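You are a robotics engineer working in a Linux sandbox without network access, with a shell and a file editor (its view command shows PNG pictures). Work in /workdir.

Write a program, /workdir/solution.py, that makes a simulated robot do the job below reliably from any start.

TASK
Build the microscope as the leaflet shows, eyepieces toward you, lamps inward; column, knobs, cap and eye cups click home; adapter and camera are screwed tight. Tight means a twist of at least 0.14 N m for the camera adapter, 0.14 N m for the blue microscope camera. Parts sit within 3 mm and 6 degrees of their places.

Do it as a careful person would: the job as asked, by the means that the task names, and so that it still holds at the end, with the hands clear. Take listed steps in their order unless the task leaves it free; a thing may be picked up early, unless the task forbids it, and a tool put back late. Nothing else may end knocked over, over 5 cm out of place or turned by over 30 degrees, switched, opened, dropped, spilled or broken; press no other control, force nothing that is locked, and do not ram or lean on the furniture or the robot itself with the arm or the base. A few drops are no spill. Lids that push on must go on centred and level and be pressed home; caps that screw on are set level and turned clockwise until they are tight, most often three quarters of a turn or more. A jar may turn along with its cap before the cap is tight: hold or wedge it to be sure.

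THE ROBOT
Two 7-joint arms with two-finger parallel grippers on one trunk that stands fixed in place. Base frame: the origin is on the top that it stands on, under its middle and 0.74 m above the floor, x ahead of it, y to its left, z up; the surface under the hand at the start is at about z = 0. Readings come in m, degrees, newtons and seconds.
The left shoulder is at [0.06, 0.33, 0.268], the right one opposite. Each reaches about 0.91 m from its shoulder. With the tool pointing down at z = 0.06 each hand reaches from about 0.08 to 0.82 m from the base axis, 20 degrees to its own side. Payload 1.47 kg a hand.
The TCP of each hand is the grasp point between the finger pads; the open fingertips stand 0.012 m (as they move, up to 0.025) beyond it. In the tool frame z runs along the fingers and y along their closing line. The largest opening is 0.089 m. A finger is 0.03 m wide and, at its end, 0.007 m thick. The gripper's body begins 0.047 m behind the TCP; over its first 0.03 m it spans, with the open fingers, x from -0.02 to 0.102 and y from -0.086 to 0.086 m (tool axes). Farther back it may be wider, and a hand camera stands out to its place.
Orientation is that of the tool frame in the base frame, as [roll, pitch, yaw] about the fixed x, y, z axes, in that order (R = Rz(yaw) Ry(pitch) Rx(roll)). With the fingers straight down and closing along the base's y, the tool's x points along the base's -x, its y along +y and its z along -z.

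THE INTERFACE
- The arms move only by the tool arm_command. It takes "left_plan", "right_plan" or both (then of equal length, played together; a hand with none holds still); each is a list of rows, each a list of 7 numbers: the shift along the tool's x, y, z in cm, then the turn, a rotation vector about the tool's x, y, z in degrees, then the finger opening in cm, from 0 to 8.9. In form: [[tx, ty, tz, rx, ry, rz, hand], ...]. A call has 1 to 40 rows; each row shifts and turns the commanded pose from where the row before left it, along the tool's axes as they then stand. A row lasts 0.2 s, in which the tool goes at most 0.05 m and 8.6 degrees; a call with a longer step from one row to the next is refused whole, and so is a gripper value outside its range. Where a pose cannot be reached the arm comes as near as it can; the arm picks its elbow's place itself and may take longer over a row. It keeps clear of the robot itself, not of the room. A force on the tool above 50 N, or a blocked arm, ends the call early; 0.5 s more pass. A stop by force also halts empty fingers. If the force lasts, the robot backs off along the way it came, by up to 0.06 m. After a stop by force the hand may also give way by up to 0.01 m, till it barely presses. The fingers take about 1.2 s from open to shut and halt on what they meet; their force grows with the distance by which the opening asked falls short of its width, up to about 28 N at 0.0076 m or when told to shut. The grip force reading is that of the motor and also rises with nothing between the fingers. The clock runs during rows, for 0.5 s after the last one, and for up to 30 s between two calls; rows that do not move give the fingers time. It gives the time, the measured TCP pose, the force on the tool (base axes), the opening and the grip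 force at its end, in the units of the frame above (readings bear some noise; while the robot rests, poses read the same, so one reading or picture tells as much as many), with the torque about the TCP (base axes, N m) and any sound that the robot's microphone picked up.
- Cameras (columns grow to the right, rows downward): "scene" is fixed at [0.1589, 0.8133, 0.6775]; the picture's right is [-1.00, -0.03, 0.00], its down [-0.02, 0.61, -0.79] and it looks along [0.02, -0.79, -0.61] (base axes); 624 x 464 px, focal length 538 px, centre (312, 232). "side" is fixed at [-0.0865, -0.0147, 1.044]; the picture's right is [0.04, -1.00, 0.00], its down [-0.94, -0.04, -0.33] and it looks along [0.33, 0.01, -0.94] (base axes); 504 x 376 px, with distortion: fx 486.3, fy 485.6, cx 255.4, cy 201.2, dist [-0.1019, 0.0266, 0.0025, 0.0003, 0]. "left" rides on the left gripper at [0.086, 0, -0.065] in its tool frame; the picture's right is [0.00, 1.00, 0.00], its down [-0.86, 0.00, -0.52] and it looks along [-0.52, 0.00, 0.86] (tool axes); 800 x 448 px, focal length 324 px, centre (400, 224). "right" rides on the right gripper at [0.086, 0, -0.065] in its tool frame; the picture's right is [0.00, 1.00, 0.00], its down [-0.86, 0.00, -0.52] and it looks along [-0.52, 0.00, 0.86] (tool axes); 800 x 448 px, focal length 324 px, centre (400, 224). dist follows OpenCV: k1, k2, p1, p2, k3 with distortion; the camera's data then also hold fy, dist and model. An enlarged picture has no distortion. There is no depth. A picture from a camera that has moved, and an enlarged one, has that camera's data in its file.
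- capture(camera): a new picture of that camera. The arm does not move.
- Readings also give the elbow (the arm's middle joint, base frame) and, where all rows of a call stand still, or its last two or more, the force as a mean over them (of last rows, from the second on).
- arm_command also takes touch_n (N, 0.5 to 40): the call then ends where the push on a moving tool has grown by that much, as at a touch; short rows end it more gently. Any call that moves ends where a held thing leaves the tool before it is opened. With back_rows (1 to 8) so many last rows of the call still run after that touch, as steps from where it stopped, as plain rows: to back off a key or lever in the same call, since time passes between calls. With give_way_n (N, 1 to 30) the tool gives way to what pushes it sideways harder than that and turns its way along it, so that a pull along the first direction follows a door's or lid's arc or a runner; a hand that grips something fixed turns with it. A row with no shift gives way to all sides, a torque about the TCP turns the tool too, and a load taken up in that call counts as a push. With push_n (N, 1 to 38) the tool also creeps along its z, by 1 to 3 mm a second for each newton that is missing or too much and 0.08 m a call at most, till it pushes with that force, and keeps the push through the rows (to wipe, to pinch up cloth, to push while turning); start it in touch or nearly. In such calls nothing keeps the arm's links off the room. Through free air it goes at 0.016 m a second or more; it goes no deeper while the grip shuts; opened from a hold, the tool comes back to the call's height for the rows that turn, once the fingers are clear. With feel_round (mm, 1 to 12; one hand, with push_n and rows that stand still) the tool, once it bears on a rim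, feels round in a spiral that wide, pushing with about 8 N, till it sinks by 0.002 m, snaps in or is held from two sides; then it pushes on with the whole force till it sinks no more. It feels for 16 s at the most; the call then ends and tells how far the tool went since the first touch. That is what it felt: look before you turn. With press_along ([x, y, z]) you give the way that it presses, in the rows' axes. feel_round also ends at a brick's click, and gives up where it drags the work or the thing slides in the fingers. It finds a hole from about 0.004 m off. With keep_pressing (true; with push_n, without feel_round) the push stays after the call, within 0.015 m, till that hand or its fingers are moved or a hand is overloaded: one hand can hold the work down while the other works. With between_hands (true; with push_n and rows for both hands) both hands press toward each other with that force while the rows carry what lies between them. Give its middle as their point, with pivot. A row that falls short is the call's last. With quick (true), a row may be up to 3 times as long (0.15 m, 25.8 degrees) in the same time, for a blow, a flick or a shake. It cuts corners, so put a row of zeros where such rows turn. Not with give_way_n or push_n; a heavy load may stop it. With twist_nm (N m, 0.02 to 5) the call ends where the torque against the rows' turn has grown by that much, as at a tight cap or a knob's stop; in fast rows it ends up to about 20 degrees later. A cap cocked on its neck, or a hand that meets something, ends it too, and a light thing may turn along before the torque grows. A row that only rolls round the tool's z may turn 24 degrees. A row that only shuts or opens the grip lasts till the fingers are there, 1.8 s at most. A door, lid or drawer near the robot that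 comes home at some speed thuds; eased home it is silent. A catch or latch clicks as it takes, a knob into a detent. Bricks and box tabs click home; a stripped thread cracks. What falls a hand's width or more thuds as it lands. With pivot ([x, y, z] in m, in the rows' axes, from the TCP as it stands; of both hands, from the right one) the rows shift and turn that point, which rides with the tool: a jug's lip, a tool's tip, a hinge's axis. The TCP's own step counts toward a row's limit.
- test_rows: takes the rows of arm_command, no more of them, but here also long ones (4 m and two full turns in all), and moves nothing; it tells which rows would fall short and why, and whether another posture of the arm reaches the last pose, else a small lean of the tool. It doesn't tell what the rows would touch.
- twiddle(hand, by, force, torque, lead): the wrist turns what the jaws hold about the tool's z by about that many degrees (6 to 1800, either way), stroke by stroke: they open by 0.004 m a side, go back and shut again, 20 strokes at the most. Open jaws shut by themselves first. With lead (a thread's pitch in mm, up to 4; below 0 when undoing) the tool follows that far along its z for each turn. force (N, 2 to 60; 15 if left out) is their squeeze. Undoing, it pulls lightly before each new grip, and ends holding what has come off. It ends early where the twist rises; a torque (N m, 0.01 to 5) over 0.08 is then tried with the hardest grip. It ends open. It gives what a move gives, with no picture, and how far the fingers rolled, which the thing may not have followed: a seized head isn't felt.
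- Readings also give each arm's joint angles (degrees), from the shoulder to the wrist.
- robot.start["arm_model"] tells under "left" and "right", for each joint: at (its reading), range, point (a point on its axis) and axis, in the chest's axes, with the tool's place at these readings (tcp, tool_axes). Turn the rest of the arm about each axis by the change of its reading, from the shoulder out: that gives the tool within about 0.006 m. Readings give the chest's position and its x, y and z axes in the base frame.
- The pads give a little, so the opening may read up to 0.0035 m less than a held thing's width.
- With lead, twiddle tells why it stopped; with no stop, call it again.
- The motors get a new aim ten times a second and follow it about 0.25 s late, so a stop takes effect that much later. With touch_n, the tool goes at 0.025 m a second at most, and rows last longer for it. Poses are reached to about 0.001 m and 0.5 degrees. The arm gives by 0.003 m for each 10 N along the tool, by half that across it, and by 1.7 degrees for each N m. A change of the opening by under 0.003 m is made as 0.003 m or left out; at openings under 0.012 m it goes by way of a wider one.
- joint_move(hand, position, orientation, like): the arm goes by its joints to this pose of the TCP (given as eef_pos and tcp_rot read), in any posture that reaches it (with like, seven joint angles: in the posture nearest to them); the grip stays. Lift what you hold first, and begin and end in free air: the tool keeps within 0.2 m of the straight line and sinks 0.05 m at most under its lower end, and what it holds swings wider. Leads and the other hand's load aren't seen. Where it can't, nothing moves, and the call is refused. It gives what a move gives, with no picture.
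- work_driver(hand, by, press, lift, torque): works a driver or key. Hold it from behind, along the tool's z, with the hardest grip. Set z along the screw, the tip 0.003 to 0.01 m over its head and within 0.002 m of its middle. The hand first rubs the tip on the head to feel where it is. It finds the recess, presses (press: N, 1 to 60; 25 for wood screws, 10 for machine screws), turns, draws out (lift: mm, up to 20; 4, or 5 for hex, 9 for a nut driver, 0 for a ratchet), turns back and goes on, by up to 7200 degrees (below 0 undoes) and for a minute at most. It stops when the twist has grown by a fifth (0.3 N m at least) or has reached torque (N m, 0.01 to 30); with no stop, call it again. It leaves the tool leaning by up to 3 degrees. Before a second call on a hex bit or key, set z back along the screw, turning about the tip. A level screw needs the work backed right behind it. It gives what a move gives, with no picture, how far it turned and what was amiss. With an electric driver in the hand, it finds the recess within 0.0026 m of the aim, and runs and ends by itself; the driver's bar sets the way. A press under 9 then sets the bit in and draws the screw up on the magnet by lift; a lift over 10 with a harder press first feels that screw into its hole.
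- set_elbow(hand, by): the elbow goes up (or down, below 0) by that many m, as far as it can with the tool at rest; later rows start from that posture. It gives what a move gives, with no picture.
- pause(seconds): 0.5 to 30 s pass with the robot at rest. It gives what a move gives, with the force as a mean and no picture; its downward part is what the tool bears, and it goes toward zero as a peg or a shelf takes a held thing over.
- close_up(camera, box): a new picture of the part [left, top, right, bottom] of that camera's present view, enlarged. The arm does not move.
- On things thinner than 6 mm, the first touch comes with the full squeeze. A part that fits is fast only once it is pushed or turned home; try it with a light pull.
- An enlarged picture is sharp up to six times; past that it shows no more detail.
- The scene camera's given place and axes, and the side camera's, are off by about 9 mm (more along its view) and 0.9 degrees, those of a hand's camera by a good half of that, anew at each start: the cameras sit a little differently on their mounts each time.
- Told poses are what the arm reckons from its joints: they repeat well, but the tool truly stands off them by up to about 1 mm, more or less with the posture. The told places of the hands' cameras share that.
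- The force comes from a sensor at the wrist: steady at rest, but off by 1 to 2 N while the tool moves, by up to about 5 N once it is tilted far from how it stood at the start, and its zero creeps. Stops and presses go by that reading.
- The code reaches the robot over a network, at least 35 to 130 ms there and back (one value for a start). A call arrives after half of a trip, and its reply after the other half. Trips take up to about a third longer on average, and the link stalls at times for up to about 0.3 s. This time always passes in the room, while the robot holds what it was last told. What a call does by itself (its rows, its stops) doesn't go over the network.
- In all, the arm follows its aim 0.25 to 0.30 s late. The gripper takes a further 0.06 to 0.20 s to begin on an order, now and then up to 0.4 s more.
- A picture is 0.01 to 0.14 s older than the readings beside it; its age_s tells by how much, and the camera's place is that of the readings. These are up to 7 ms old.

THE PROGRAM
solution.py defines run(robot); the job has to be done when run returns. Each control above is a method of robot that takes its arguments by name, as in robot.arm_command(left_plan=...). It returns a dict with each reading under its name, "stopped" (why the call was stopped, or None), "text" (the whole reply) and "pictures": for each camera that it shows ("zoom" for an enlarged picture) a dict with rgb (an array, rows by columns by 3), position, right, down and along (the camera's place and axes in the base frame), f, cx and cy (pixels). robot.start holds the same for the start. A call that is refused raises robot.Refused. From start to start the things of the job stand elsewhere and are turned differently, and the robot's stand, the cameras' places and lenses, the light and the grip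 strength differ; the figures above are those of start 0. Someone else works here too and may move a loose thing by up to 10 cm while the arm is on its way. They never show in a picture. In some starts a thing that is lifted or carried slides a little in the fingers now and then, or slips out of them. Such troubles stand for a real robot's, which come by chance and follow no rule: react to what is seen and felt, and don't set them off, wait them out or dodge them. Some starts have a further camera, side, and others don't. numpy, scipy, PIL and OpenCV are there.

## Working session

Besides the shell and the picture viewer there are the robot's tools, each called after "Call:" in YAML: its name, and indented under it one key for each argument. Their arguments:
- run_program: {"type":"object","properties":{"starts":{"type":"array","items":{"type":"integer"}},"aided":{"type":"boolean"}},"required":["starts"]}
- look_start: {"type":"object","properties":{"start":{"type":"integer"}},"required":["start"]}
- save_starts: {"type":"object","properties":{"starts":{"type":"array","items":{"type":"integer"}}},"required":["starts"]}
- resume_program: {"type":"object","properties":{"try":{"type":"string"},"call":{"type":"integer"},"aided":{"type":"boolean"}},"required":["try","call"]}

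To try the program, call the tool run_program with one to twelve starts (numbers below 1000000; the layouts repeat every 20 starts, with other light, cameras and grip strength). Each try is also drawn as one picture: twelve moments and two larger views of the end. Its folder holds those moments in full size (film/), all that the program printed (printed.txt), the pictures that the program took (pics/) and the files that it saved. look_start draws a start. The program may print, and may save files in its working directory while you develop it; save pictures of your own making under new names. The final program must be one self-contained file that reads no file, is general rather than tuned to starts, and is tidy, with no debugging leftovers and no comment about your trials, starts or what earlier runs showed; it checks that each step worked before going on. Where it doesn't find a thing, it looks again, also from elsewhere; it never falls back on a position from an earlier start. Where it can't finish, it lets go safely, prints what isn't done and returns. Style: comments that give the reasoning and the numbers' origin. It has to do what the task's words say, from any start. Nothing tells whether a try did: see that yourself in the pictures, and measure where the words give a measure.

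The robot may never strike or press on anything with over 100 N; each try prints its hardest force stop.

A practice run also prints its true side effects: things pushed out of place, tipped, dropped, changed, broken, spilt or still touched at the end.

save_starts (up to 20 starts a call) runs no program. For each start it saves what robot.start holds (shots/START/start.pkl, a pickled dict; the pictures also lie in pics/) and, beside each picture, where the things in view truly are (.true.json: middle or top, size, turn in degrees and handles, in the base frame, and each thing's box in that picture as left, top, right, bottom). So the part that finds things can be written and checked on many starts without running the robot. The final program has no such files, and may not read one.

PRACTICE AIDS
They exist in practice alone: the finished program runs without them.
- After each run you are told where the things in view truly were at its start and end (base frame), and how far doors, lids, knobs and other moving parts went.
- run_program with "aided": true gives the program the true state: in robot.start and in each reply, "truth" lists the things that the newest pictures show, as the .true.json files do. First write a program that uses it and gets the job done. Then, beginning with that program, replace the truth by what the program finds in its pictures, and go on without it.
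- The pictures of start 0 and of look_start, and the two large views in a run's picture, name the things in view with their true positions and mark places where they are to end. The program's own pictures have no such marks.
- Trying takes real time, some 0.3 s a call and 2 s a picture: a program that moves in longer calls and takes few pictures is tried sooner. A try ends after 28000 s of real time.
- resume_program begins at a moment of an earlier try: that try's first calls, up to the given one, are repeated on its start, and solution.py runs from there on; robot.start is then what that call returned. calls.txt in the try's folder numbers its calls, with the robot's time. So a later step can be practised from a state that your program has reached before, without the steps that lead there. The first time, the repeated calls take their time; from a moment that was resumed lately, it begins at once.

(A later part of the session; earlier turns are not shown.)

```bash
cd /workdir; ls; ls src dev runs; cat src/p1_frames.py src/p2_shapes.py
```

```text
__pycache__
dev
pics
runs
shots
solution.py
src
start0
tmp_list.py
dev:
a.txt
b.sh
b.txt
e1.py
k2.py
k3.py
k4.py
k5.py
k6.py
kin.py
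lib0.py
m1.py
m2.py
m3.py
m4.py
m5.py
m6.py
m7.py
m8.py
meas.py
mont.py
off.py
t.py
t1.py
x0.py
x1.py
x2.py
x3.py

runs:
002_start1
003_start0
004_start0
005_start0
006_start0
007_start0
008_start0
009_start0
010_start0
011_start0

src:
p1_frames.py
p2_shapes.py
p3_kit.py
p4_arm.py
p5_vision.py
import cv2
import numpy as np
from scipy.spatial.transform import Rotation

# ----------------------------------------------------------------------------------------
# Frames. Lengths are in mm and angles in degrees throughout; a pose is a 4 x 4 matrix.
# ----------------------------------------------------------------------------------------


def shift(x=0.0, y=0.0, z=0.0):
    pose = np.eye(4)
    pose[:3, 3] = x, y, z
    return pose


def turn(x=0.0, y=0.0, z=0.0):
    """The turn by this rotation vector."""
    pose = np.eye(4)
    pose[:3, :3] = cv2.Rodrigues(np.radians([x, y, z]))[0]
    return pose


def twist(six):
    """A shift followed by a turn, from their six numbers."""
    pose = turn(*six[3:])
    pose[:3, 3] = six[:3]
    return pose


def untwist(pose):
    return np.r_[pose[:3, 3], Rotation.from_matrix(pose[:3, :3]).as_rotvec(degrees=True)]


def inv(pose):
    return np.linalg.inv(pose)


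def apply(pose, points):
    return np.asarray(points, float) @ pose[:3, :3].T + pose[:3, 3]


def norm(vectors):
    return np.linalg.norm(vectors, axis=-1)


def heading(pose):
    return np.degrees(np.arctan2(pose[1, 0], pose[0, 0]))


def lean(pose):
    """How far the pose's z stands from the vertical."""
    return np.degrees(np.arccos(np.clip(pose[2, 2], -1, 1)))


def wrap(angle, period=360.0):
    return (angle + period / 2) % period - period / 2


def facing_down(yaw=0.0):
    """The tool with its fingers straight down and its camera on the side that yaw points to."""
    return turn(z=yaw) @ turn(x=180)


class Failure(Exception):
    """A step didn't work. The message says what was seen or felt."""


# ----------------------------------------------------------------------------------------
# Shapes. One description of each thing serves to find it in pictures, to tell what it
# hides, and to keep the hand clear of it.
# ----------------------------------------------------------------------------------------

DARK, PALE, BLUE, GOLD, SHINY = range(5)   # a shiny thing has no colour of its own


def line(start, end, spacing):
    """Points along a line, short of its corners, each with the line's direction."""
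    start, way = np.array(start, float), np.subtract(end, start)
    count = int(norm(way) / spacing) + 2
    share = 0.06 + 0.88 * (np.arange(count) + 0.5) / count
    return np.hstack([start + share[:, None] * way, np.tile(way / norm(way), (count, 1))])


def circle(radius, z, spacing):
    angle = np.linspace(0, 2 * np.pi, int(2 * np.pi * radius / spacing) + 6, endpoint=False)
    cos, sin, zero = np.cos(angle), np.sin(angle), np.zeros(len(angle))
    return np.c_[radius * cos, radius * sin, zero + z, -sin, cos, zero]


class Shape:
    """A piece of a thing, placed at `at` in the thing's frame. Without a tone it's only an
    obstacle; with `edges` off it has edges too round or too buried to measure by."""
    solid = True

    def __init__(self, tone=None, at=np.eye(4), edges=True):
        self.tone, self.at, self.back = tone, at, inv(at)
        self.edges = edges and tone is not None


class Box(Shape):
    def __init__(self, x, y, z, *tone, **options):
        """Each size is (from, to), or one number for a width about zero."""
        super().__init__(*tone, **options)
        self.low, self.high = np.array([(-s / 2, s / 2) if np.isscalar(s) else s for s in (x, y, z)], float).T

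    def outline(self, eye, spacing):
        lines = []
        for axis in range(3):
            for sides in ((0, 0, 0), (0, 0, 1), (0, 1, 0), (0, 1, 1)):
                start = np.where(np.roll(sides, axis), self.high, self.low)
                end = np.where(np.arange(3) == axis, self.high, start)
                lines.append(line(start, end, spacing))
        return np.vstack(lines)

    def skin(self, spacing):
        ticks = [np.linspace(a, b, int((b - a) / spacing) + 2) for a, b in zip(self.low, self.high)]
        grid = np.stack(np.meshgrid(*ticks), -1).reshape(-1, 3)
        return grid[((grid == self.low) | (grid == self.high)).any(1)]

    def crosses(self, eye, rays, inset):
        rays = np.where(np.abs(rays) < 1e-9, 1e-9, rays)
        a, b = (self.low + inset - eye) / rays, (self.high - inset - eye) / rays
        enter, leave = np.minimum(a, b).max(1), np.maximum(a, b).min(1)
        return (enter < leave) & (enter < 1) & (leave > 0)

    def distance(self, points):
        beyond = np.maximum(self.low - points, points - self.high)
        return norm(np.maximum(beyond, 0)) + np.minimum(beyond.max(1), 0)


class Round(Shape):
    def __init__(self, radius, z, *tone, **options):
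        """A cylinder about z, or a cone where radius is a pair."""
        super().__init__(*tone, **options)
        self.radii, self.z = np.broadcast_to(np.array(radius, float), 2), np.array(z, float)

    def radius(self, z):
        return self.radii[0] + (self.radii[1] - self.radii[0]) * (z - self.z[0]) / (self.z[1] - self.z[0])

    def outline(self, eye, spacing):
        lines = [circle(r, z, spacing) for r, z in zip(self.radii, self.z)]
        graze = self.radius(eye[2]) / max(norm(eye[:2]), 1e-9)
        if abs(graze) < 1:   # the two lines along which the view grazes the wall
            for angle in np.arctan2(eye[1], eye[0]) + np.array([1, -1]) * np.arccos(graze):
                ends = np.c_[self.radii * np.cos(angle), self.radii * np.sin(angle), self.z]
                lines.append(line(*ends, spacing))
        return np.vstack(lines)

    def skin(self, spacing):
        rings = [(self.radius(z), z) for z in np.linspace(*self.z, int(np.ptp(self.z) / spacing) + 2)]
        rings += [(r, z) for edge, z in zip(self.radii, self.z) for r in np.arange(spacing / 2, edge, spacing)]
        return np.vstack([circle(r, z, spacing)[:, :3] for r, z in rings])

    def crosses(self, eye, rays, inset):
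        rays = np.where(np.abs(rays) < 1e-9, 1e-9, rays)
        a, b = (self.z[0] + inset - eye[2]) / rays[:, 2], (self.z[1] - inset - eye[2]) / rays[:, 2]
        enter, leave = np.clip(np.minimum(a, b), 0, 1), np.clip(np.maximum(a, b), 0, 1)
        nearest = np.clip(-(rays[:, :2] @ eye[:2]) / (rays[:, :2] ** 2).sum(1), enter, leave)
        points = eye + np.stack([enter, nearest, leave])[..., None] * rays
        return (enter < leave) & (norm(points[..., :2]) < self.radius(points[..., 2]) - inset).any(0)

    def distance(self, points):
        z = points[:, 2]
        beyond = np.c_[norm(points[:, :2]) - self.radius(np.clip(z, *self.z)),
                       np.maximum(self.z[0] - z, z - self.z[1])]
        return norm(np.maximum(beyond, 0)) + np.minimum(beyond.max(1), 0)


class Rim(Shape):
    """An edge on a face, such as a hole's mouth: round (a radius) or square (two widths)."""
    solid = False

    def __init__(self, size, z, at=np.eye(4)):
        super().__init__(SHINY, at)
        self.size, self.z = size, z

    def outline(self, eye, spacing):
        if np.isscalar(self.size):
            return circle(self.size, self.z, spacing)
        corners = np.c_[np.array([(1, 1), (-1, 1), (-1, -1), (1, -1)]) * self.size / 2, np.full(4, self.z)]
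        return np.vstack([line(corners[i - 1], corners[i], spacing) for i in range(4)])


class Stroke(Shape):
    """A single straight edge."""
    solid = False

    def __init__(self, start, end):
        super().__init__(SHINY)
        self.ends = start, end

    def outline(self, eye, spacing):
        return line(*self.ends, spacing)


class Model:
    """Shapes that belong together. All points are given in the model's own frame."""

    def __init__(self, *shapes):
        self.shapes = shapes
        self.solids = [shape for shape in shapes if shape.solid]
        if self.solids:
            skin = self.skin(8)
            self.middle = (skin.min(0) + skin.max(0)) / 2
            self.radius = norm(skin - self.middle).max()

    def skin(self, spacing):
        return np.vstack([apply(shape.at, shape.skin(spacing)) for shape in self.solids])

    def hides(self, eye, points, inset=0.25):
        """Which points it hides. The inset keeps its own edges in view; below zero it widens."""
        hidden = np.zeros(len(points), bool)
        for shape in self.solids:
            hidden |= shape.crosses(apply(shape.back, eye), (points - eye) @ shape.at[:3, :3], inset)
        return hidden

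    def outline(self, eye, spacing):
        """The edges seen from eye: points, and their directions."""
        points, ways = [], []
        for shape in self.shapes:
            if shape.edges:
                edge = shape.outline(apply(shape.back, eye), spacing)
                points.append(apply(shape.at, edge[:, :3]))
                ways.append(edge[:, 3:] @ shape.at[:3, :3].T)
        points, ways = np.vstack(points), np.vstack(ways)
        seen = ~self.hides(eye, points)
        return points[seen], ways[seen]

    def distance(self, points):
        return np.min([shape.distance(apply(shape.back, points)) for shape in self.solids], axis=0)


def clearance(points, bodies, least=20.0):
    """The least distance from these points to any of these (model, pose) pairs, up to `least`."""
    for model, pose in bodies:
        local = apply(inv(pose), points)
        near = local[norm(local - model.middle) < model.radius + least]
        if len(near):
            least = min(least, model.distance(near).min())
    return least


# ----------------------------------------------------------------------------------------
# The gripper, in the tool frame. Sizes are from the robot's data and from close-ups.
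# ----------------------------------------------------------------------------------------

WIDE_OPEN = 88.9
PAD = 15.5   # half a finger's width
# The hand's camera as it is told: right along the tool's y, looking 31 degrees off its z.
MOUNT = shift(86.2, 0, -65) @ turn(y=-31.16) @ turn(z=90)


def tool_behind(picture):
    """The tool's pose, from where a hand camera's picture is told to have been taken."""
    camera = shift(*(1000 * np.array(picture["position"])))
    camera[:3, :3] = Rotation.from_matrix(np.c_[picture["right"], picture["down"], picture["along"]]).as_matrix()
    return camera @ inv(MOUNT)


def fingertip(opening):
    """How far the tips stand beyond the TCP. Each finger swings on a link 55 mm long, which
    stands 35.5 mm outward and 42 mm forward when the hand is wide open."""
    return 10.4 + np.sqrt(55 ** 2 - (35.465 - (WIDE_OPEN - opening) / 2) ** 2) - 42.04


def fingers(opening):
    tip, pad = fingertip(opening), opening / 2
    return Model(*[Box(2 * PAD, (pad, pad + thick), (tip - back, tip - front), at=turn(z=side))
                   for side in (0, 180) for thick, front, back in ((7, 0, 17), (14, 17, 50))])


def palm(opening):
    """All of the hand that lies behind its fingers."""
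    links = [Box(36, (max(opening / 2 - 5, 0), opening / 2 + 41), (-95, fingertip(opening) - 50), at=turn(z=side))
             for side in (0, 180)]
    return Model(*links,
                 Box(40, 110, (-77, -47)), Box(76, 110, (-200, -77)), Box((-65, -38), 50, (-160, -120)),
                 Box((66, 104), 44, (-95, -54)), Box((38, 80), 16, (-130, -80)))   # camera and its rod
```

```bash
cd /workdir; cat src/p3_kit.py src/p4_arm.py
```

```text
# ----------------------------------------------------------------------------------------
# The kit. Sizes were measured from close-ups; how the parts go together is the leaflet's.
# A part's frame has its origin under its axis, z up and x as the built microscope's,
# whose x runs from the stage to the column.
# ----------------------------------------------------------------------------------------

TRAY = 4.0   # the trays' thickness


class Kind:
    def __init__(self, name, shapes, width=0, tips=0, pad_x=0, grips=(0,), repeat=360, leans=(0,),
                 stand=0.0, holder=(), sunk=0, way=(0, 0, 1)):
        self.name = name
        self.model = Model(*shapes)
        self.width, self.tips, self.pad_x = width, tips, pad_x   # where the fingers take it
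        self.grips, self.leans = grips, leans   # the tool's yaws and leans that suit it
        self.repeat = repeat                    # it is the same again after this turn; 0 if round
        self.stand = stand                      # its origin's height over the tray
        self.on_tray = Model(*shapes, *holder)
        self.holder = Model(*holder) if holder else None
        self.sunk = sunk                        # how deep it stands in its holder
        self.way = np.array(way, float)         # the way out of its seat

    def turns(self):
        return range(0, 360, self.repeat or 30)

    def grasps(self):
        """Tool poses in the part's frame, each with its lean. A leaning finger is raised till
        its lower corner is where its tip would be."""
        for yaw in self.grips:
            for tilt in self.leans:
                tips = self.tips + PAD * abs(np.sin(np.radians(tilt)))
                yield (shift(z=tips) @ facing_down(yaw) @ shift(self.pad_x) @ turn(y=tilt)
                       @ shift(z=-fingertip(self.width))), abs(tilt)


ANY_WAY = range(0, 360, 30)
LEANS = (0, 10, -10, 18, -18)

BASE = Kind("base", [
    Box((-90, 140), 170, (-24, 0), PALE, edges=False),
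    Round(34, (0, 4), edges=False), Rim(34, 4), Rim(34, 0), Rim(29.3, 0), Rim(29.3, 2.8),
    Box(36.6, 46.6, (0, 26), DARK, at=shift(113)),
    *[Box(24.5, 18.5, (0, 18), DARK, at=shift(-6, y)) for y in (68, -68)],
    *[Round(7, (0, 10), SHINY, at=shift(38, y)) for y in (34, -34)]])

PLATE = Kind("stage plate", [Round(29, (0, 10), DARK)], width=58, tips=5, grips=ANY_WAY, repeat=0)

CLIP = Kind("stage clip", [
    Round(3, (0, 8), SHINY), Round(6.5, (8, 25), SHINY), Box((-30, -5), 7, (9.3, 10.3), SHINY)],
    width=13, tips=12, grips=ANY_WAY, leans=LEANS, stand=2, holder=[Round(7, (-2, 8))], sunk=8)

COLUMN = Kind("column", [Box(20, 30, (0, 178), SHINY)], width=30, tips=138, grips=(0, 180), repeat=180,
              holder=[Box(30, 40, (0, 24))], sunk=26)

SPACER = Kind("height spacer", [Box(34, 44, (0, 42), DARK), Rim((23, 33), 42)],
              width=44, tips=14, pad_x=9, grips=(0, 180), leans=(-26,), repeat=180)

ARM = Kind("focus arm", [
    Box(40, 54, (0, 44), PALE), Rim((22.6, 32.6), 44), Box((-42, -20), 54, (0, 44), PALE),
    Box((-83, -42), 30, (19, 38), PALE), Round(32, (19, 38), PALE, at=shift(-113)), Rim(25.2, 38, shift(-113))],
    width=54, tips=22, pad_x=35, grips=(180,))

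CAP = Kind("column cap", [Box(28, 38, (0, 14), DARK)], width=38, tips=2.5, grips=(0, 180), repeat=180)

# A knob's origin is the middle of its inner face, and its pin points along -x.
KNOB = Kind("focus knob", [Round(17, (0, 17.5), DARK, at=turn(y=90)), Round(2.5, (-10.5, 0), SHINY, at=turn(y=90))],
            width=34, tips=-6, pad_x=PAD + 1.5, stand=17, holder=[Box((0, 17), 30, (-17, -9))], sunk=10, way=(1, 0, 0))

# A lamp shines along -x.
LAMP_HEAD = shift(1.5, 0, 77.2) @ turn(y=53)
LAMP = Kind("spot lamp", [
    Box(12, 18, (0, 36), DARK), Round(3.8, (36, 68), DARK),
    Round(10, (-26, -6), DARK, at=LAMP_HEAD), Round((10, 5.9), (-6, 0), DARK, at=LAMP_HEAD)],
    width=20, tips=52, pad_x=-6, holder=[Box(18.6, 26.8, (0, 19.6))], sunk=20)

OBJECTIVE = Kind("objective lens", [Round(24, (0, 42), DARK), Round(29, (42, 52), DARK), Rim(21, 52)],
                 width=58, tips=43.5, grips=ANY_WAY, repeat=0)

TUBES = [shift(-50.4, y, 91.3) @ turn(y=-35) for y in (30, -30)]   # their mouths
PORT = shift(21, 0, 84)
HEAD = Kind("microscope head", [
    Round(20, (0, 21), DARK), Box((-26.2, 38.4), 55.4, (23.3, 73.5), PALE),
    Round(12.5, (-10.5, 0), DARK, at=PORT), Round(8.8, (0, 5.7), SHINY, at=PORT),
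    *[shape for at in TUBES for shape in (Round(15.2, (-23, 0), DARK, at=at), Rim(13, 0, at),
                                          Round(16.7, (-48.6, -23), PALE, at=at))]],
    width=55.4, tips=40, pad_x=17, stand=2, holder=[Round(29.7, (-2, 20.6))], sunk=22)

ADAPTER = Kind("camera adapter", [Round(15, (0, 26), SHINY), Round(9, (26, 32), GOLD)],
               width=30, tips=6, grips=ANY_WAY, repeat=0)

CAMERA = Kind("microscope camera", [Round(15, (0, 8), SHINY), Box(41, 41, (8, 42), BLUE)],
              width=41, tips=16, grips=(0, 90, 180, 270), repeat=90)

EYEPIECE = Kind("eyepiece", [Round(11.6, (0, 21), SHINY), Round(15, (21, 42), DARK), Round(12, (42, 49), DARK)],
                width=30, tips=24, grips=ANY_WAY, repeat=0, stand=1, holder=[Round(17, (-1, 21))], sunk=22)

CUP = Kind("eye cup", [Round(16, (0, 6), DARK), Round(18, (6, 18), DARK), Rim(15, 18)],
           width=36, tips=3, grips=ANY_WAY, repeat=0)


# ----------------------------------------------------------------------------------------
# The arms.
# ----------------------------------------------------------------------------------------

GIVE_ALONG, GIVE_ACROSS = 0.3, 0.15   # mm for each newton on the tool, from the robot's data


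class Kinematics:
    """One arm's chain, from the robot's own arm model. It serves to choose postures: left to
    itself the arm lets its elbow drift outward, and nothing keeps that off the walls."""

    def __init__(self, model, chest):
        self.zero = np.array(model["at"], float)
        self.range = np.array(model["range"], float)
        self.points = apply(chest, 1000 * np.array(model["point"]))
        axes = np.array(model["axis"], float) @ chest[:3, :3].T
        self.axes = axes / norm(axes)[:, None]
        tool = shift(*(1000 * np.array(model["tcp"])))
        tool[:3, :3] = Rotation.from_matrix(np.array(model["tool_axes"]).T).as_matrix()
        self.tool = chest @ tool
        self.shoulder = self.points[0]
        self.side = np.sign(self.shoulder[1])
        self.neighbour = np.full((1, 3), np.inf)   # the other arm's bones, as it is parked

    def forward(self, joints):
        """The tool's pose, and a point and the direction of each joint's axis."""
        pose, points, axes = np.eye(4), [], []
        for point, axis, angle in zip(self.points, self.axes, joints - self.zero):
            points.append(apply(pose, point))
            axes.append(pose[:3, :3] @ axis)
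            step = turn(*(axis * angle))
            step[:3, 3] = point - step[:3, :3] @ point
            pose = pose @ step
        return pose @ self.tool, np.array(points), np.array(axes)

    def solve(self, goal, seed):
        """Joint angles for this pose, with the upper arm's roll kept as in seed; or None."""
        joints, free = np.array(seed, float), [0, 1, 3, 4, 5, 6]
        for _ in range(40):
            pose, points, axes = self.forward(joints)
            # A radian counts like 200 mm, about the hand's length.
            error = np.r_[goal[:3, 3] - pose[:3, 3], 200 * np.radians(untwist(goal @ inv(pose))[3:])]
            if norm(error) < 0.2:
                joints = np.where(self.range[:, 0] < -170, wrap(joints), joints)
                inside = (joints > self.range[:, 0] + 1) & (joints < self.range[:, 1] - 1)
                return joints if inside.all() else None
            rates = np.vstack([np.cross(axes, pose[:3, 3] - points).T, 200 * axes.T])[:, free]
            step = np.degrees(np.linalg.solve(rates.T @ rates + 25 * np.eye(6), rates.T @ error))
            joints[free] += step * min(1, 25 / np.abs(step).max())
        return None

    def bones(self, joints):
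        """Points along the middle of the arm, from its foot to the hand's palm."""
        pose, points, _ = self.forward(joints)
        corners = [self.shoulder * (1, 1, 0), *points[[1, 3, 5, 6]], apply(pose, (0, 0, -60))]
        return np.vstack([np.linspace(a, b, 8) for a, b in zip(corners, corners[1:])])

    def strain(self, joints):
        """How ill a posture suits: joints near their ends, links (some 130 mm thick) near the
        other arm, the elbow near the post between the arms or out toward the wall on the right."""
        room = np.minimum(joints - self.range[:, 0], self.range[:, 1] - joints)
        elbow = self.forward(joints)[1][3]
        too_near = [170 - norm(self.bones(joints)[:, None] - self.neighbour).min(), 200 - norm(elbow[:2]),
                    self.shoulder[1] - elbow[1] if self.side < 0 else 0]
        return (4 * np.sum(np.clip(1 - room / 25, 0, None) ** 2) + np.sum((np.clip(too_near, 0, None) / 15) ** 2)
                + (joints[2] / 60) ** 2)

    def posture(self, goals):
        """The best posture that reaches all of these poses one after the other:
        (its strain, the joint angles at each), or None."""
        reach = goals[0][:2, 3] - self.shoulder[:2]
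        bearing = np.degrees(np.arctan2(reach[1], reach[0])) * self.axes[0, 2]
        best = None
        for roll in (0, -20, 20, -40, 40):
            joints = np.array([bearing - roll, -10, roll, 130, 0, 55, 0.0])
            pose, _, axes = self.forward(joints)
            joints[6] = wrap(heading(goals[0]) - heading(pose)) * np.sign(axes[6, 2])
            found = []
            for goal in goals:
                joints = self.solve(goal, joints)
                if joints is None or joints[5] < 5:   # the wrist stays bent the usual way
                    break
                found.append(joints)
            else:
                if np.abs(np.diff(found + found[-1:], axis=0)).max() < 90:
                    strain = max(self.strain(joints) for joints in found)
                    if best is None or strain < best[0]:
                        best = strain, found
        return best


class Link:
    """The robot and its latest readings."""

    def __init__(self, robot):
        self.robot, self.readings = robot, dict(robot.start)

    def call(self, control, **arguments):
        try:
            reply = getattr(self.robot, control)(**arguments)
        except self.robot.Refused as refusal:
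            raise Failure(f"{control} was refused: {refusal}") from None
        self.readings.update(reply)
        return reply


class Hand:
    def __init__(self, link, name):
        self.link, self.name = link, name
        chest = shift(*(1000 * np.array(link.readings["chest position"])))
        chest[:3, :3] = np.array(link.readings["chest axes"]).T
        self.chain = Kinematics(link.readings["arm_model"][name], chest)
        picture = link.readings["pictures"][name]
        self.focal, self.half = picture["f"], np.array([picture["cx"], picture["cy"]])
        self.opening = WIDE_OPEN     # what the fingers were last told
        self.mount = MOUNT           # its camera in the tool frame, till that is measured
        self.offsets = [np.zeros(3)]   # by how much its readings stood off its camera's

    def reading(self, key):
        return np.array(self.link.readings[f"{self.name}_{key}"], float)

    @property
    def pose(self):
        pose = shift(*(1000 * self.reading("eef_pos") - np.median(self.offsets[-9:], axis=0)))
        pose[:3, :3] = Rotation.from_euler("xyz", self.reading("tcp_rot"), degrees=True).as_matrix()
        return pose

    @property
    def width(self):
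        return 1000 * float(self.reading("gripper_width"))

    @property
    def force(self):
        return self.reading("contact_force")

    def send(self, steps, **options):
        """Plays steps (six numbers each, in the tool's axes) and returns the last reply."""
        rows = [[*map(float, np.r_[step[:3] / 10, step[3:]]), self.opening / 10] for step in np.array(steps, float)]
        for first in range(0, len(rows), 40):
            reply = self.link.call("arm_command", **{f"{self.name}_plan": rows[first:first + 40]}, **options)
            if reply["stopped"]:
                break
        return reply

    def rest(self, rows=3, **options):
        return self.send(np.zeros((rows, 6)), **options)

    def move(self, *goals, stride=30.0, **options):
        """Goes along straight lines through these poses. The steps count from the measured
        pose, so the arm's steady lag behind its aim drops out."""
        steps, pose = [], self.pose
        for goal in goals:
            way = untwist(inv(pose) @ goal)
            count = int(max(norm(way[:3]) / stride, norm(way[3:5]) / 6, norm(way[3:]) / 8)) + 1
            along = [pose @ twist(way * i / count) for i in range(count + 1)]
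            steps += [untwist(inv(a) @ b) for a, b in zip(along, along[1:])]
            pose = goal
        return self.send(steps + [np.zeros(6)] * 2, **options)

    def reach(self, *goals, within=0.4, stride=30.0):
        """A move through free air that has to arrive."""
        for _ in range(2):
            reply = self.move(*goals, stride=stride)
            miss = untwist(inv(goals[-1]) @ self.pose)
            if reply["stopped"] or norm(miss[:3]) > 8 or norm(miss[3:]) > 4:
                raise Failure(f"the {self.name} hand fell {norm(miss[:3]):.0f} mm short ({reply['stopped']})")
            if norm(miss[:3]) < within and norm(miss[3:]) < 0.5 + within:
                break
            goals = goals[-1:]

    def swing(self, goal, joints):
        angles = Rotation.from_matrix(goal[:3, :3]).as_euler("xyz", degrees=True)
        reply = self.link.call("joint_move", hand=self.name, position=(goal[:3, 3] / 1000).tolist(),
                               orientation=angles.tolist(), like=joints.tolist())
        if reply["stopped"]:
            raise Failure(f"the {self.name} arm was stopped on its way ({reply['stopped']})")

    def grip(self, opening):
        self.opening = float(np.clip(opening, 0, WIDE_OPEN))
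        return self.rest(1)

    def look(self, points=None):
        """A picture; where points are given, one enlarged to the part that holds them."""
        if points is None:
            picture = self.link.call("capture", camera=self.name)["pictures"][self.name]
        else:
            seen = apply(inv(self.pose @ self.mount), points)
            pixels = np.clip(seen[:, :2] / np.maximum(seen[:, 2:], 1) * self.focal, -self.half, self.half)
            low, high = pixels.min(0), pixels.max(0)
            half = self.half * np.clip(((high - low) / self.half).max() / 2 + 0.05, 1 / 6, 1)   # sharp up to 6 times
            middle = self.half + np.clip((low + high) / 2, half - self.half, self.half - half)
            box = [int(round(side)) for side in (*(middle - half), *(middle + half))]
            picture = self.link.call("close_up", camera=self.name, box=box)["pictures"]["zoom"]
        shot = Shot(picture, self)
        self.offsets.append(1000 * self.reading("eef_pos") - shot.tool[:3, 3])
        return shot
```

```bash
cd /workdir; cat src/p5_vision.py; cat dev/b.sh dev/x0.py dev/x1.py
```

```text
# ----------------------------------------------------------------------------------------
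# Pictures. A thing is measured by laying its model's edges on those in the picture.
# ----------------------------------------------------------------------------------------


class Shot:
    """A picture from a hand's camera, and how the hand stood when it was taken."""

    def __init__(self, picture, hand):
        self.hand, self.width, self.tool = hand, hand.width, tool_behind(picture)
        self.focal = picture["f"]
        self.centre = np.array([picture["cx"], picture["cy"]]) - 0.5
        # In logarithms an edge is as strong in shadow as in light; the 20 quiets the grain in black.
        self.image = cv2.GaussianBlur(np.log(picture["rgb"].astype(np.float32) + 20), (0, 0), 0.8)
        self.size = np.array(self.image.shape[1::-1])

    @property
    def camera(self):
        return self.tool @ self.hand.mount

    def pixels(self, points):
        """Where points given in the camera's frame appear."""
        return points[..., :2] / np.maximum(points[..., 2:], 1) * self.focal + self.centre

    def shows(self, pixels):
        return ((pixels > 4) & (pixels < self.size - 5)).all(-1)

    def outline(self, model, pose, others=(), spacing=1.5):
        """The edge points of the model that this picture should show, with their directions.
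        The pose is in the camera's frame; others are (model, pose) pairs that may hide them."""
        points, ways = model.outline(inv(pose)[:3, 3], spacing)
        seen = self.shows(self.pixels(apply(pose, points)))
        for other, place in [*others, (fingers(self.width), self.tool)]:
            back = inv(place) @ self.camera
            seen[seen] = ~other.hides(back[:3, 3], apply(back @ pose, points[seen]), -0.7)
        return points[seen], ways[seen]

    def normals(self, pose, points, ways):
        along = self.pixels(apply(pose, points + 0.1 * ways)) - self.pixels(apply(pose, points))
        return along[:, ::-1] * (-1, 1) / (norm(along)[:, None] + 1e-12)

    def edges_near(self, pixels, normals, reach):
        """Looks across each expected edge, up to reach pixels each way. Gives how far off the
        likeliest edge lies, and its strength, which is zero where there is none."""
        reach = max(2, int(reach))
        offsets = np.arange(-reach - 2, reach + 3)
        profile = 0
        for slide in (-3, -1.5, 0, 1.5, 3):   # a mean along the edge, against the grain
            spots = (pixels + slide * normals[:, ::-1] * (1, -1))[:, None] + offsets[:, None] * normals[:, None]
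            profile += cv2.remap(self.image, spots.astype(np.float32), None, cv2.INTER_LINEAR,
                                 borderMode=cv2.BORDER_REPLICATE) / 5
        slope = norm(profile[:, 2:] - profile[:, :-2])
        before, here, after, offsets = slope[:, :-2], slope[:, 1:-1], slope[:, 2:], offsets[2:-2]
        peaks = (here >= before) & (here >= after) & (here > 0.07)   # grain stays under 0.07
        merit = peaks * np.minimum(here, 0.5) * np.exp(-(offsets / reach) ** 2)
        best = np.arange(len(pixels)), merit.argmax(1)
        fine = 0.5 * (before - after)[best] / np.minimum((before - 2 * here + after)[best], -1e-6)
        return offsets[best[1]] + np.clip(fine, -0.5, 0.5), peaks[best] * np.minimum(here[best] / 0.4, 1)


def fit(views, spread, reaches):
    """Finds the numbers that lay models' edges on those of pictures.

    Each view is (shot, model, place, others); place(numbers) is the model's pose in the
    camera's frame. The numbers are expected within spread of zero, and the edges within each
    of the reaches (mm) in turn. Gives the numbers and the share of the edges that were met."""
    spread = np.array(spread, float)
    numbers, met = np.zeros(len(spread)), []
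    for reach in reaches:
        matches, met = [], []
        for shot, model, place, others in views:
            pose = place(numbers)
            points, ways = shot.outline(model, pose, others)
            if len(points) > 5:
                seen = apply(pose, points)
                scale = shot.focal / np.median(seen[:, 2])   # pixels to a mm
                pixels, normals = shot.pixels(seen), shot.normals(pose, points, ways)
                offsets, strength = shot.edges_near(pixels, normals, reach * scale)
                matches.append((shot, place, points, pixels + offsets[:, None] * normals, normals / scale, strength))
                met.append((strength > 0) & (np.abs(offsets) < max(0.4 * scale, 1)))
        if not matches:
            return numbers, 0.0

        def misses(trial):
            return np.concatenate([((shot.pixels(apply(place(trial), points)) - found) * normals).sum(1)
                                   for shot, place, points, found, normals, _ in matches])

        # Points on one edge err alike, so a view counts as some 20 readings, each good to 0.15 mm.
        trust = np.concatenate([match[-1] * min(1, 20 / (match[-1].sum() + 1)) for match in matches]) / 0.15 ** 2
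        miss = misses(numbers)
        rates = np.array([misses(numbers + 0.01 * unit) - miss for unit in np.eye(len(spread))]).T / 0.01
        step = np.zeros(len(spread))
        for _ in range(12):
            weighted = rates.T * trust / (1 + ((miss + rates @ step) / (reach / 4)) ** 2)
            step = -np.linalg.solve(weighted @ rates + np.diag(spread ** -2), weighted @ miss + numbers / spread ** 2)
        numbers = numbers + step
    return numbers, np.concatenate(met).mean()


def refine(model, pose, shots, spread, others=(), reaches=(3, 2, 1, 0.5, 0.5)):
    """A thing's pose by these shots, and the share of its edges that were met. The spread is
    six numbers in its own frame: how far it may be shifted, and turned about its middle."""
    def moved(numbers):
        return pose @ shift(*model.middle) @ twist(numbers) @ shift(*-model.middle)

    views = [(shot, model, lambda numbers, back=inv(shot.camera): back @ moved(numbers), others) for shot in shots]
    numbers, met = fit(views, spread, reaches)
    return moved(numbers), met

cd /workdir; cat src/p1_frames.py src/p2_shapes.py src/p3_kit.py src/p4_arm.py dev/x0.py dev/x2.py dev/x3.py dev/x1.py > solution.py; python3 -m py_compile solution.py; date
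import pickle, json
np.set_printoptions(suppress=True,linewidth=220,precision=2)
CAL={'left':np.array([-0.592, -1.092, 8.14, 0.417, -0.067, 0.08]),'right':np.array([4.872, -4.027, 5.565, 0.172, -0.309, -0.26])}
def tip(w): return 10.4+np.sqrt(55**2-(35.465-(88.9-w)/2)**2)-42.04
_call=Link.call; N=[0]
def call(self,c,**a):
    r=_call(self,c,**a); N[0]+=1
    ex=[x for x in r['text'].split('\n') if x and not x.startswith(('clock','left_','right_','chest','left joints allow','right joints allow'))]
    if c not in('capture','close_up') and (ex or r['stopped']): print('      #',N[0],c,[x[:110] for x in ex])
    return r
Link.call=call
def log(h,tag,ref=None):
    l=h.link.readings
    print(N[0],tag,'t',l['clock'],'p',h.pose[:3,3] if ref is None else 'd'+str(np.r_[h.pose[:3,3]-ref[:3,3],untwist(h.pose@inv(ref))[3:]]),'F',h.force,'M',l[h.name+'_moment'],'w',round(h.width,1),l[h.name+'_finger_force'],'q',h.reading('joint angles').round(0))
def snap(h,name,P=None,size=None):
    if P is None: pic=h.link.call('capture',camera=h.name)['pictures'][h.name]
    else:
        q=apply(inv(h.pose@MOUNT@twist(CAL[h.name])),P); u=q[:2]/q[2]*324.3+(400,224); hh=min(224,max(size/q[2]*324.3,75)/2); hw=hh*800/448
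        u=np.clip(u,[hw,hh],[800-hw,448-hh]); pic=h.link.call('close_up',camera=h.name,box=[int(round(v)) for v in(u[0]-hw,u[1]-hh,u[0]+hw,u[1]+hh)])['pictures']['zoom']
    cv2.imwrite(name+'.png',pic['rgb'][...,::-1])
    h.offsets.append(1000*h.reading('eef_pos')-tool_behind(pic)[:3,3])
    d={k:(v.tolist() if hasattr(v,'tolist') else v) for k,v in pic.items() if k!='rgb'}; d.update(hand=h.name,pose=h.pose.tolist(),width=h.width); json.dump(d,open(name+'.json','w'))
def up(T,z): return shift(z=z)@T
def insert(h,n,S,depth,axis=np.array([0,0,1.]),over=3,push=0,touch=8):
    """S: tool pose when seated"""
    o=lambda d: shift(*(axis*d))@S
    h.reach(o(depth+2)); h.rest(); log(h,n+' mouth',S)
    r=h.move(o(depth-4),stride=1,touch_n=5); log(h,n+' entered',S)
    if r['stopped'] and (h.pose[:3,3]-S[:3,3])@axis>max(depth-2.5,1):
        h.rest(3,push_n=8,feel_round=3,press_along=(S[:3,:3].T@-axis).tolist()); log(h,n+' felt',S)
    d=(h.pose[:3,3]-S[:3,3])@axis
    if d>10:
        r=h.move(shift(*(axis*(6-d)))@h.pose,stride=4,touch_n=10); log(h,n+' slid',S)
    d=(h.pose[:3,3]-S[:3,3])@axis
    r=h.move(shift(*(axis*(-over-d)))@h.pose,stride=1,touch_n=touch); log(h,n+' down',S)
    if push:
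        for f in push:
            h.rest(8,push_n=f,press_along=(S[:3,:3].T@-axis).tolist()); log(h,n+' pushed %d'%f,S)
        h.rest(5,push_n=1,press_along=(S[:3,:3].T@-axis).tolist()); log(h,n+' eased',S)
AM={'left': {'at': [31.56, -6.31, 10.14, 106.06, 1.12, 80.12, -138.55], 'range': [[-175.0, 175.0], [-116.0, 118.0], [-175.0, 175.0], [-3.0, 181.0], [-175.0, 175.0], [-95.0, 178.0], [-175.0, 175.0]], 'point': [[0.06, 0.33, 0.0], [0.06, 0.33, 0.0], [0.0326, 0.3469, 0.2913], [0.0715, 0.3121, 0.2969], [0.3334, 0.0789, 0.3147], [0.3334, 0.0789, 0.3147], [0.3904, 0.0285, 0.2178]], 'axis': [[0.0, 0.0, -1.0], [0.5233, 0.8521, 0.0], [0.0937, -0.0575, -0.9939], [0.6642, 0.7473, 0.0193], [-0.7386, 0.6521, 0.171], [0.6618, 0.7496, 0.0002], [-0.0006, 0.0003, 1.0]], 'slides': [False, False, False, False, False, False, False], 'tcp': [0.3905, 0.0285, 0.068], 'tool_axes': [[-1.0, -0.0001, -0.0006], [-0.0001, 1.0, -0.0003], [0.0006, -0.0003, -1.0]]}, 'right': {'at': [-50.35, -36.81, 40.08, 130.21, 23.23, 80.45, 159.55], 'range': [[-175.0, 175.0], [-116.0, 118.0], [-175.0, 175.0], [-3.0, 181.0], [-175.0, 175.0], [-95.0, 178.0], [-175.0, 175.0]], 'point': [[0.06, -0.33, 0.0], [0.06, -0.33, 0.0], [-0.052, -0.1948, 0.2346], [-0.0055, -0.198, 0.2587], [0.3327, -0.2917, 0.2719], [0.3327, -0.2917, 0.2719], [0.4039, -0.3179, 0.1748]], 'axis': [[0.0, 0.0, 1.0], [0.77, 0.6381, 0.0], [-0.3823, 0.4614, 0.8006], [0.2602, 0.8851, -0.3858], [0.9239, -0.3443, -0.1668], [0.3497, 0.9369, 0.0034], [0.0003, 0.0035, -1.0]], 'slides': [False, False, False, False, False, False, False], 'tcp': [0.404, -0.3174, 0.025], 'tool_axes': [[-1.0, 0.0002, -0.0003], [0.0002, 1.0, 0.0035], [0.0003, 0.0035, -1.0]]}}
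def run(robot):
    D=Dev(robot,4); l,r=D.H; D.parked.add('right')
    D.step(4); D.step(5)
    D.step(6,push=(12,18,24)); D.step(7,push=(12,18,24)); D.step(8,push=(12,18,24),over=6)
    D.step(9); D.step(10); D.step(11); D.step(12,over=6)
```

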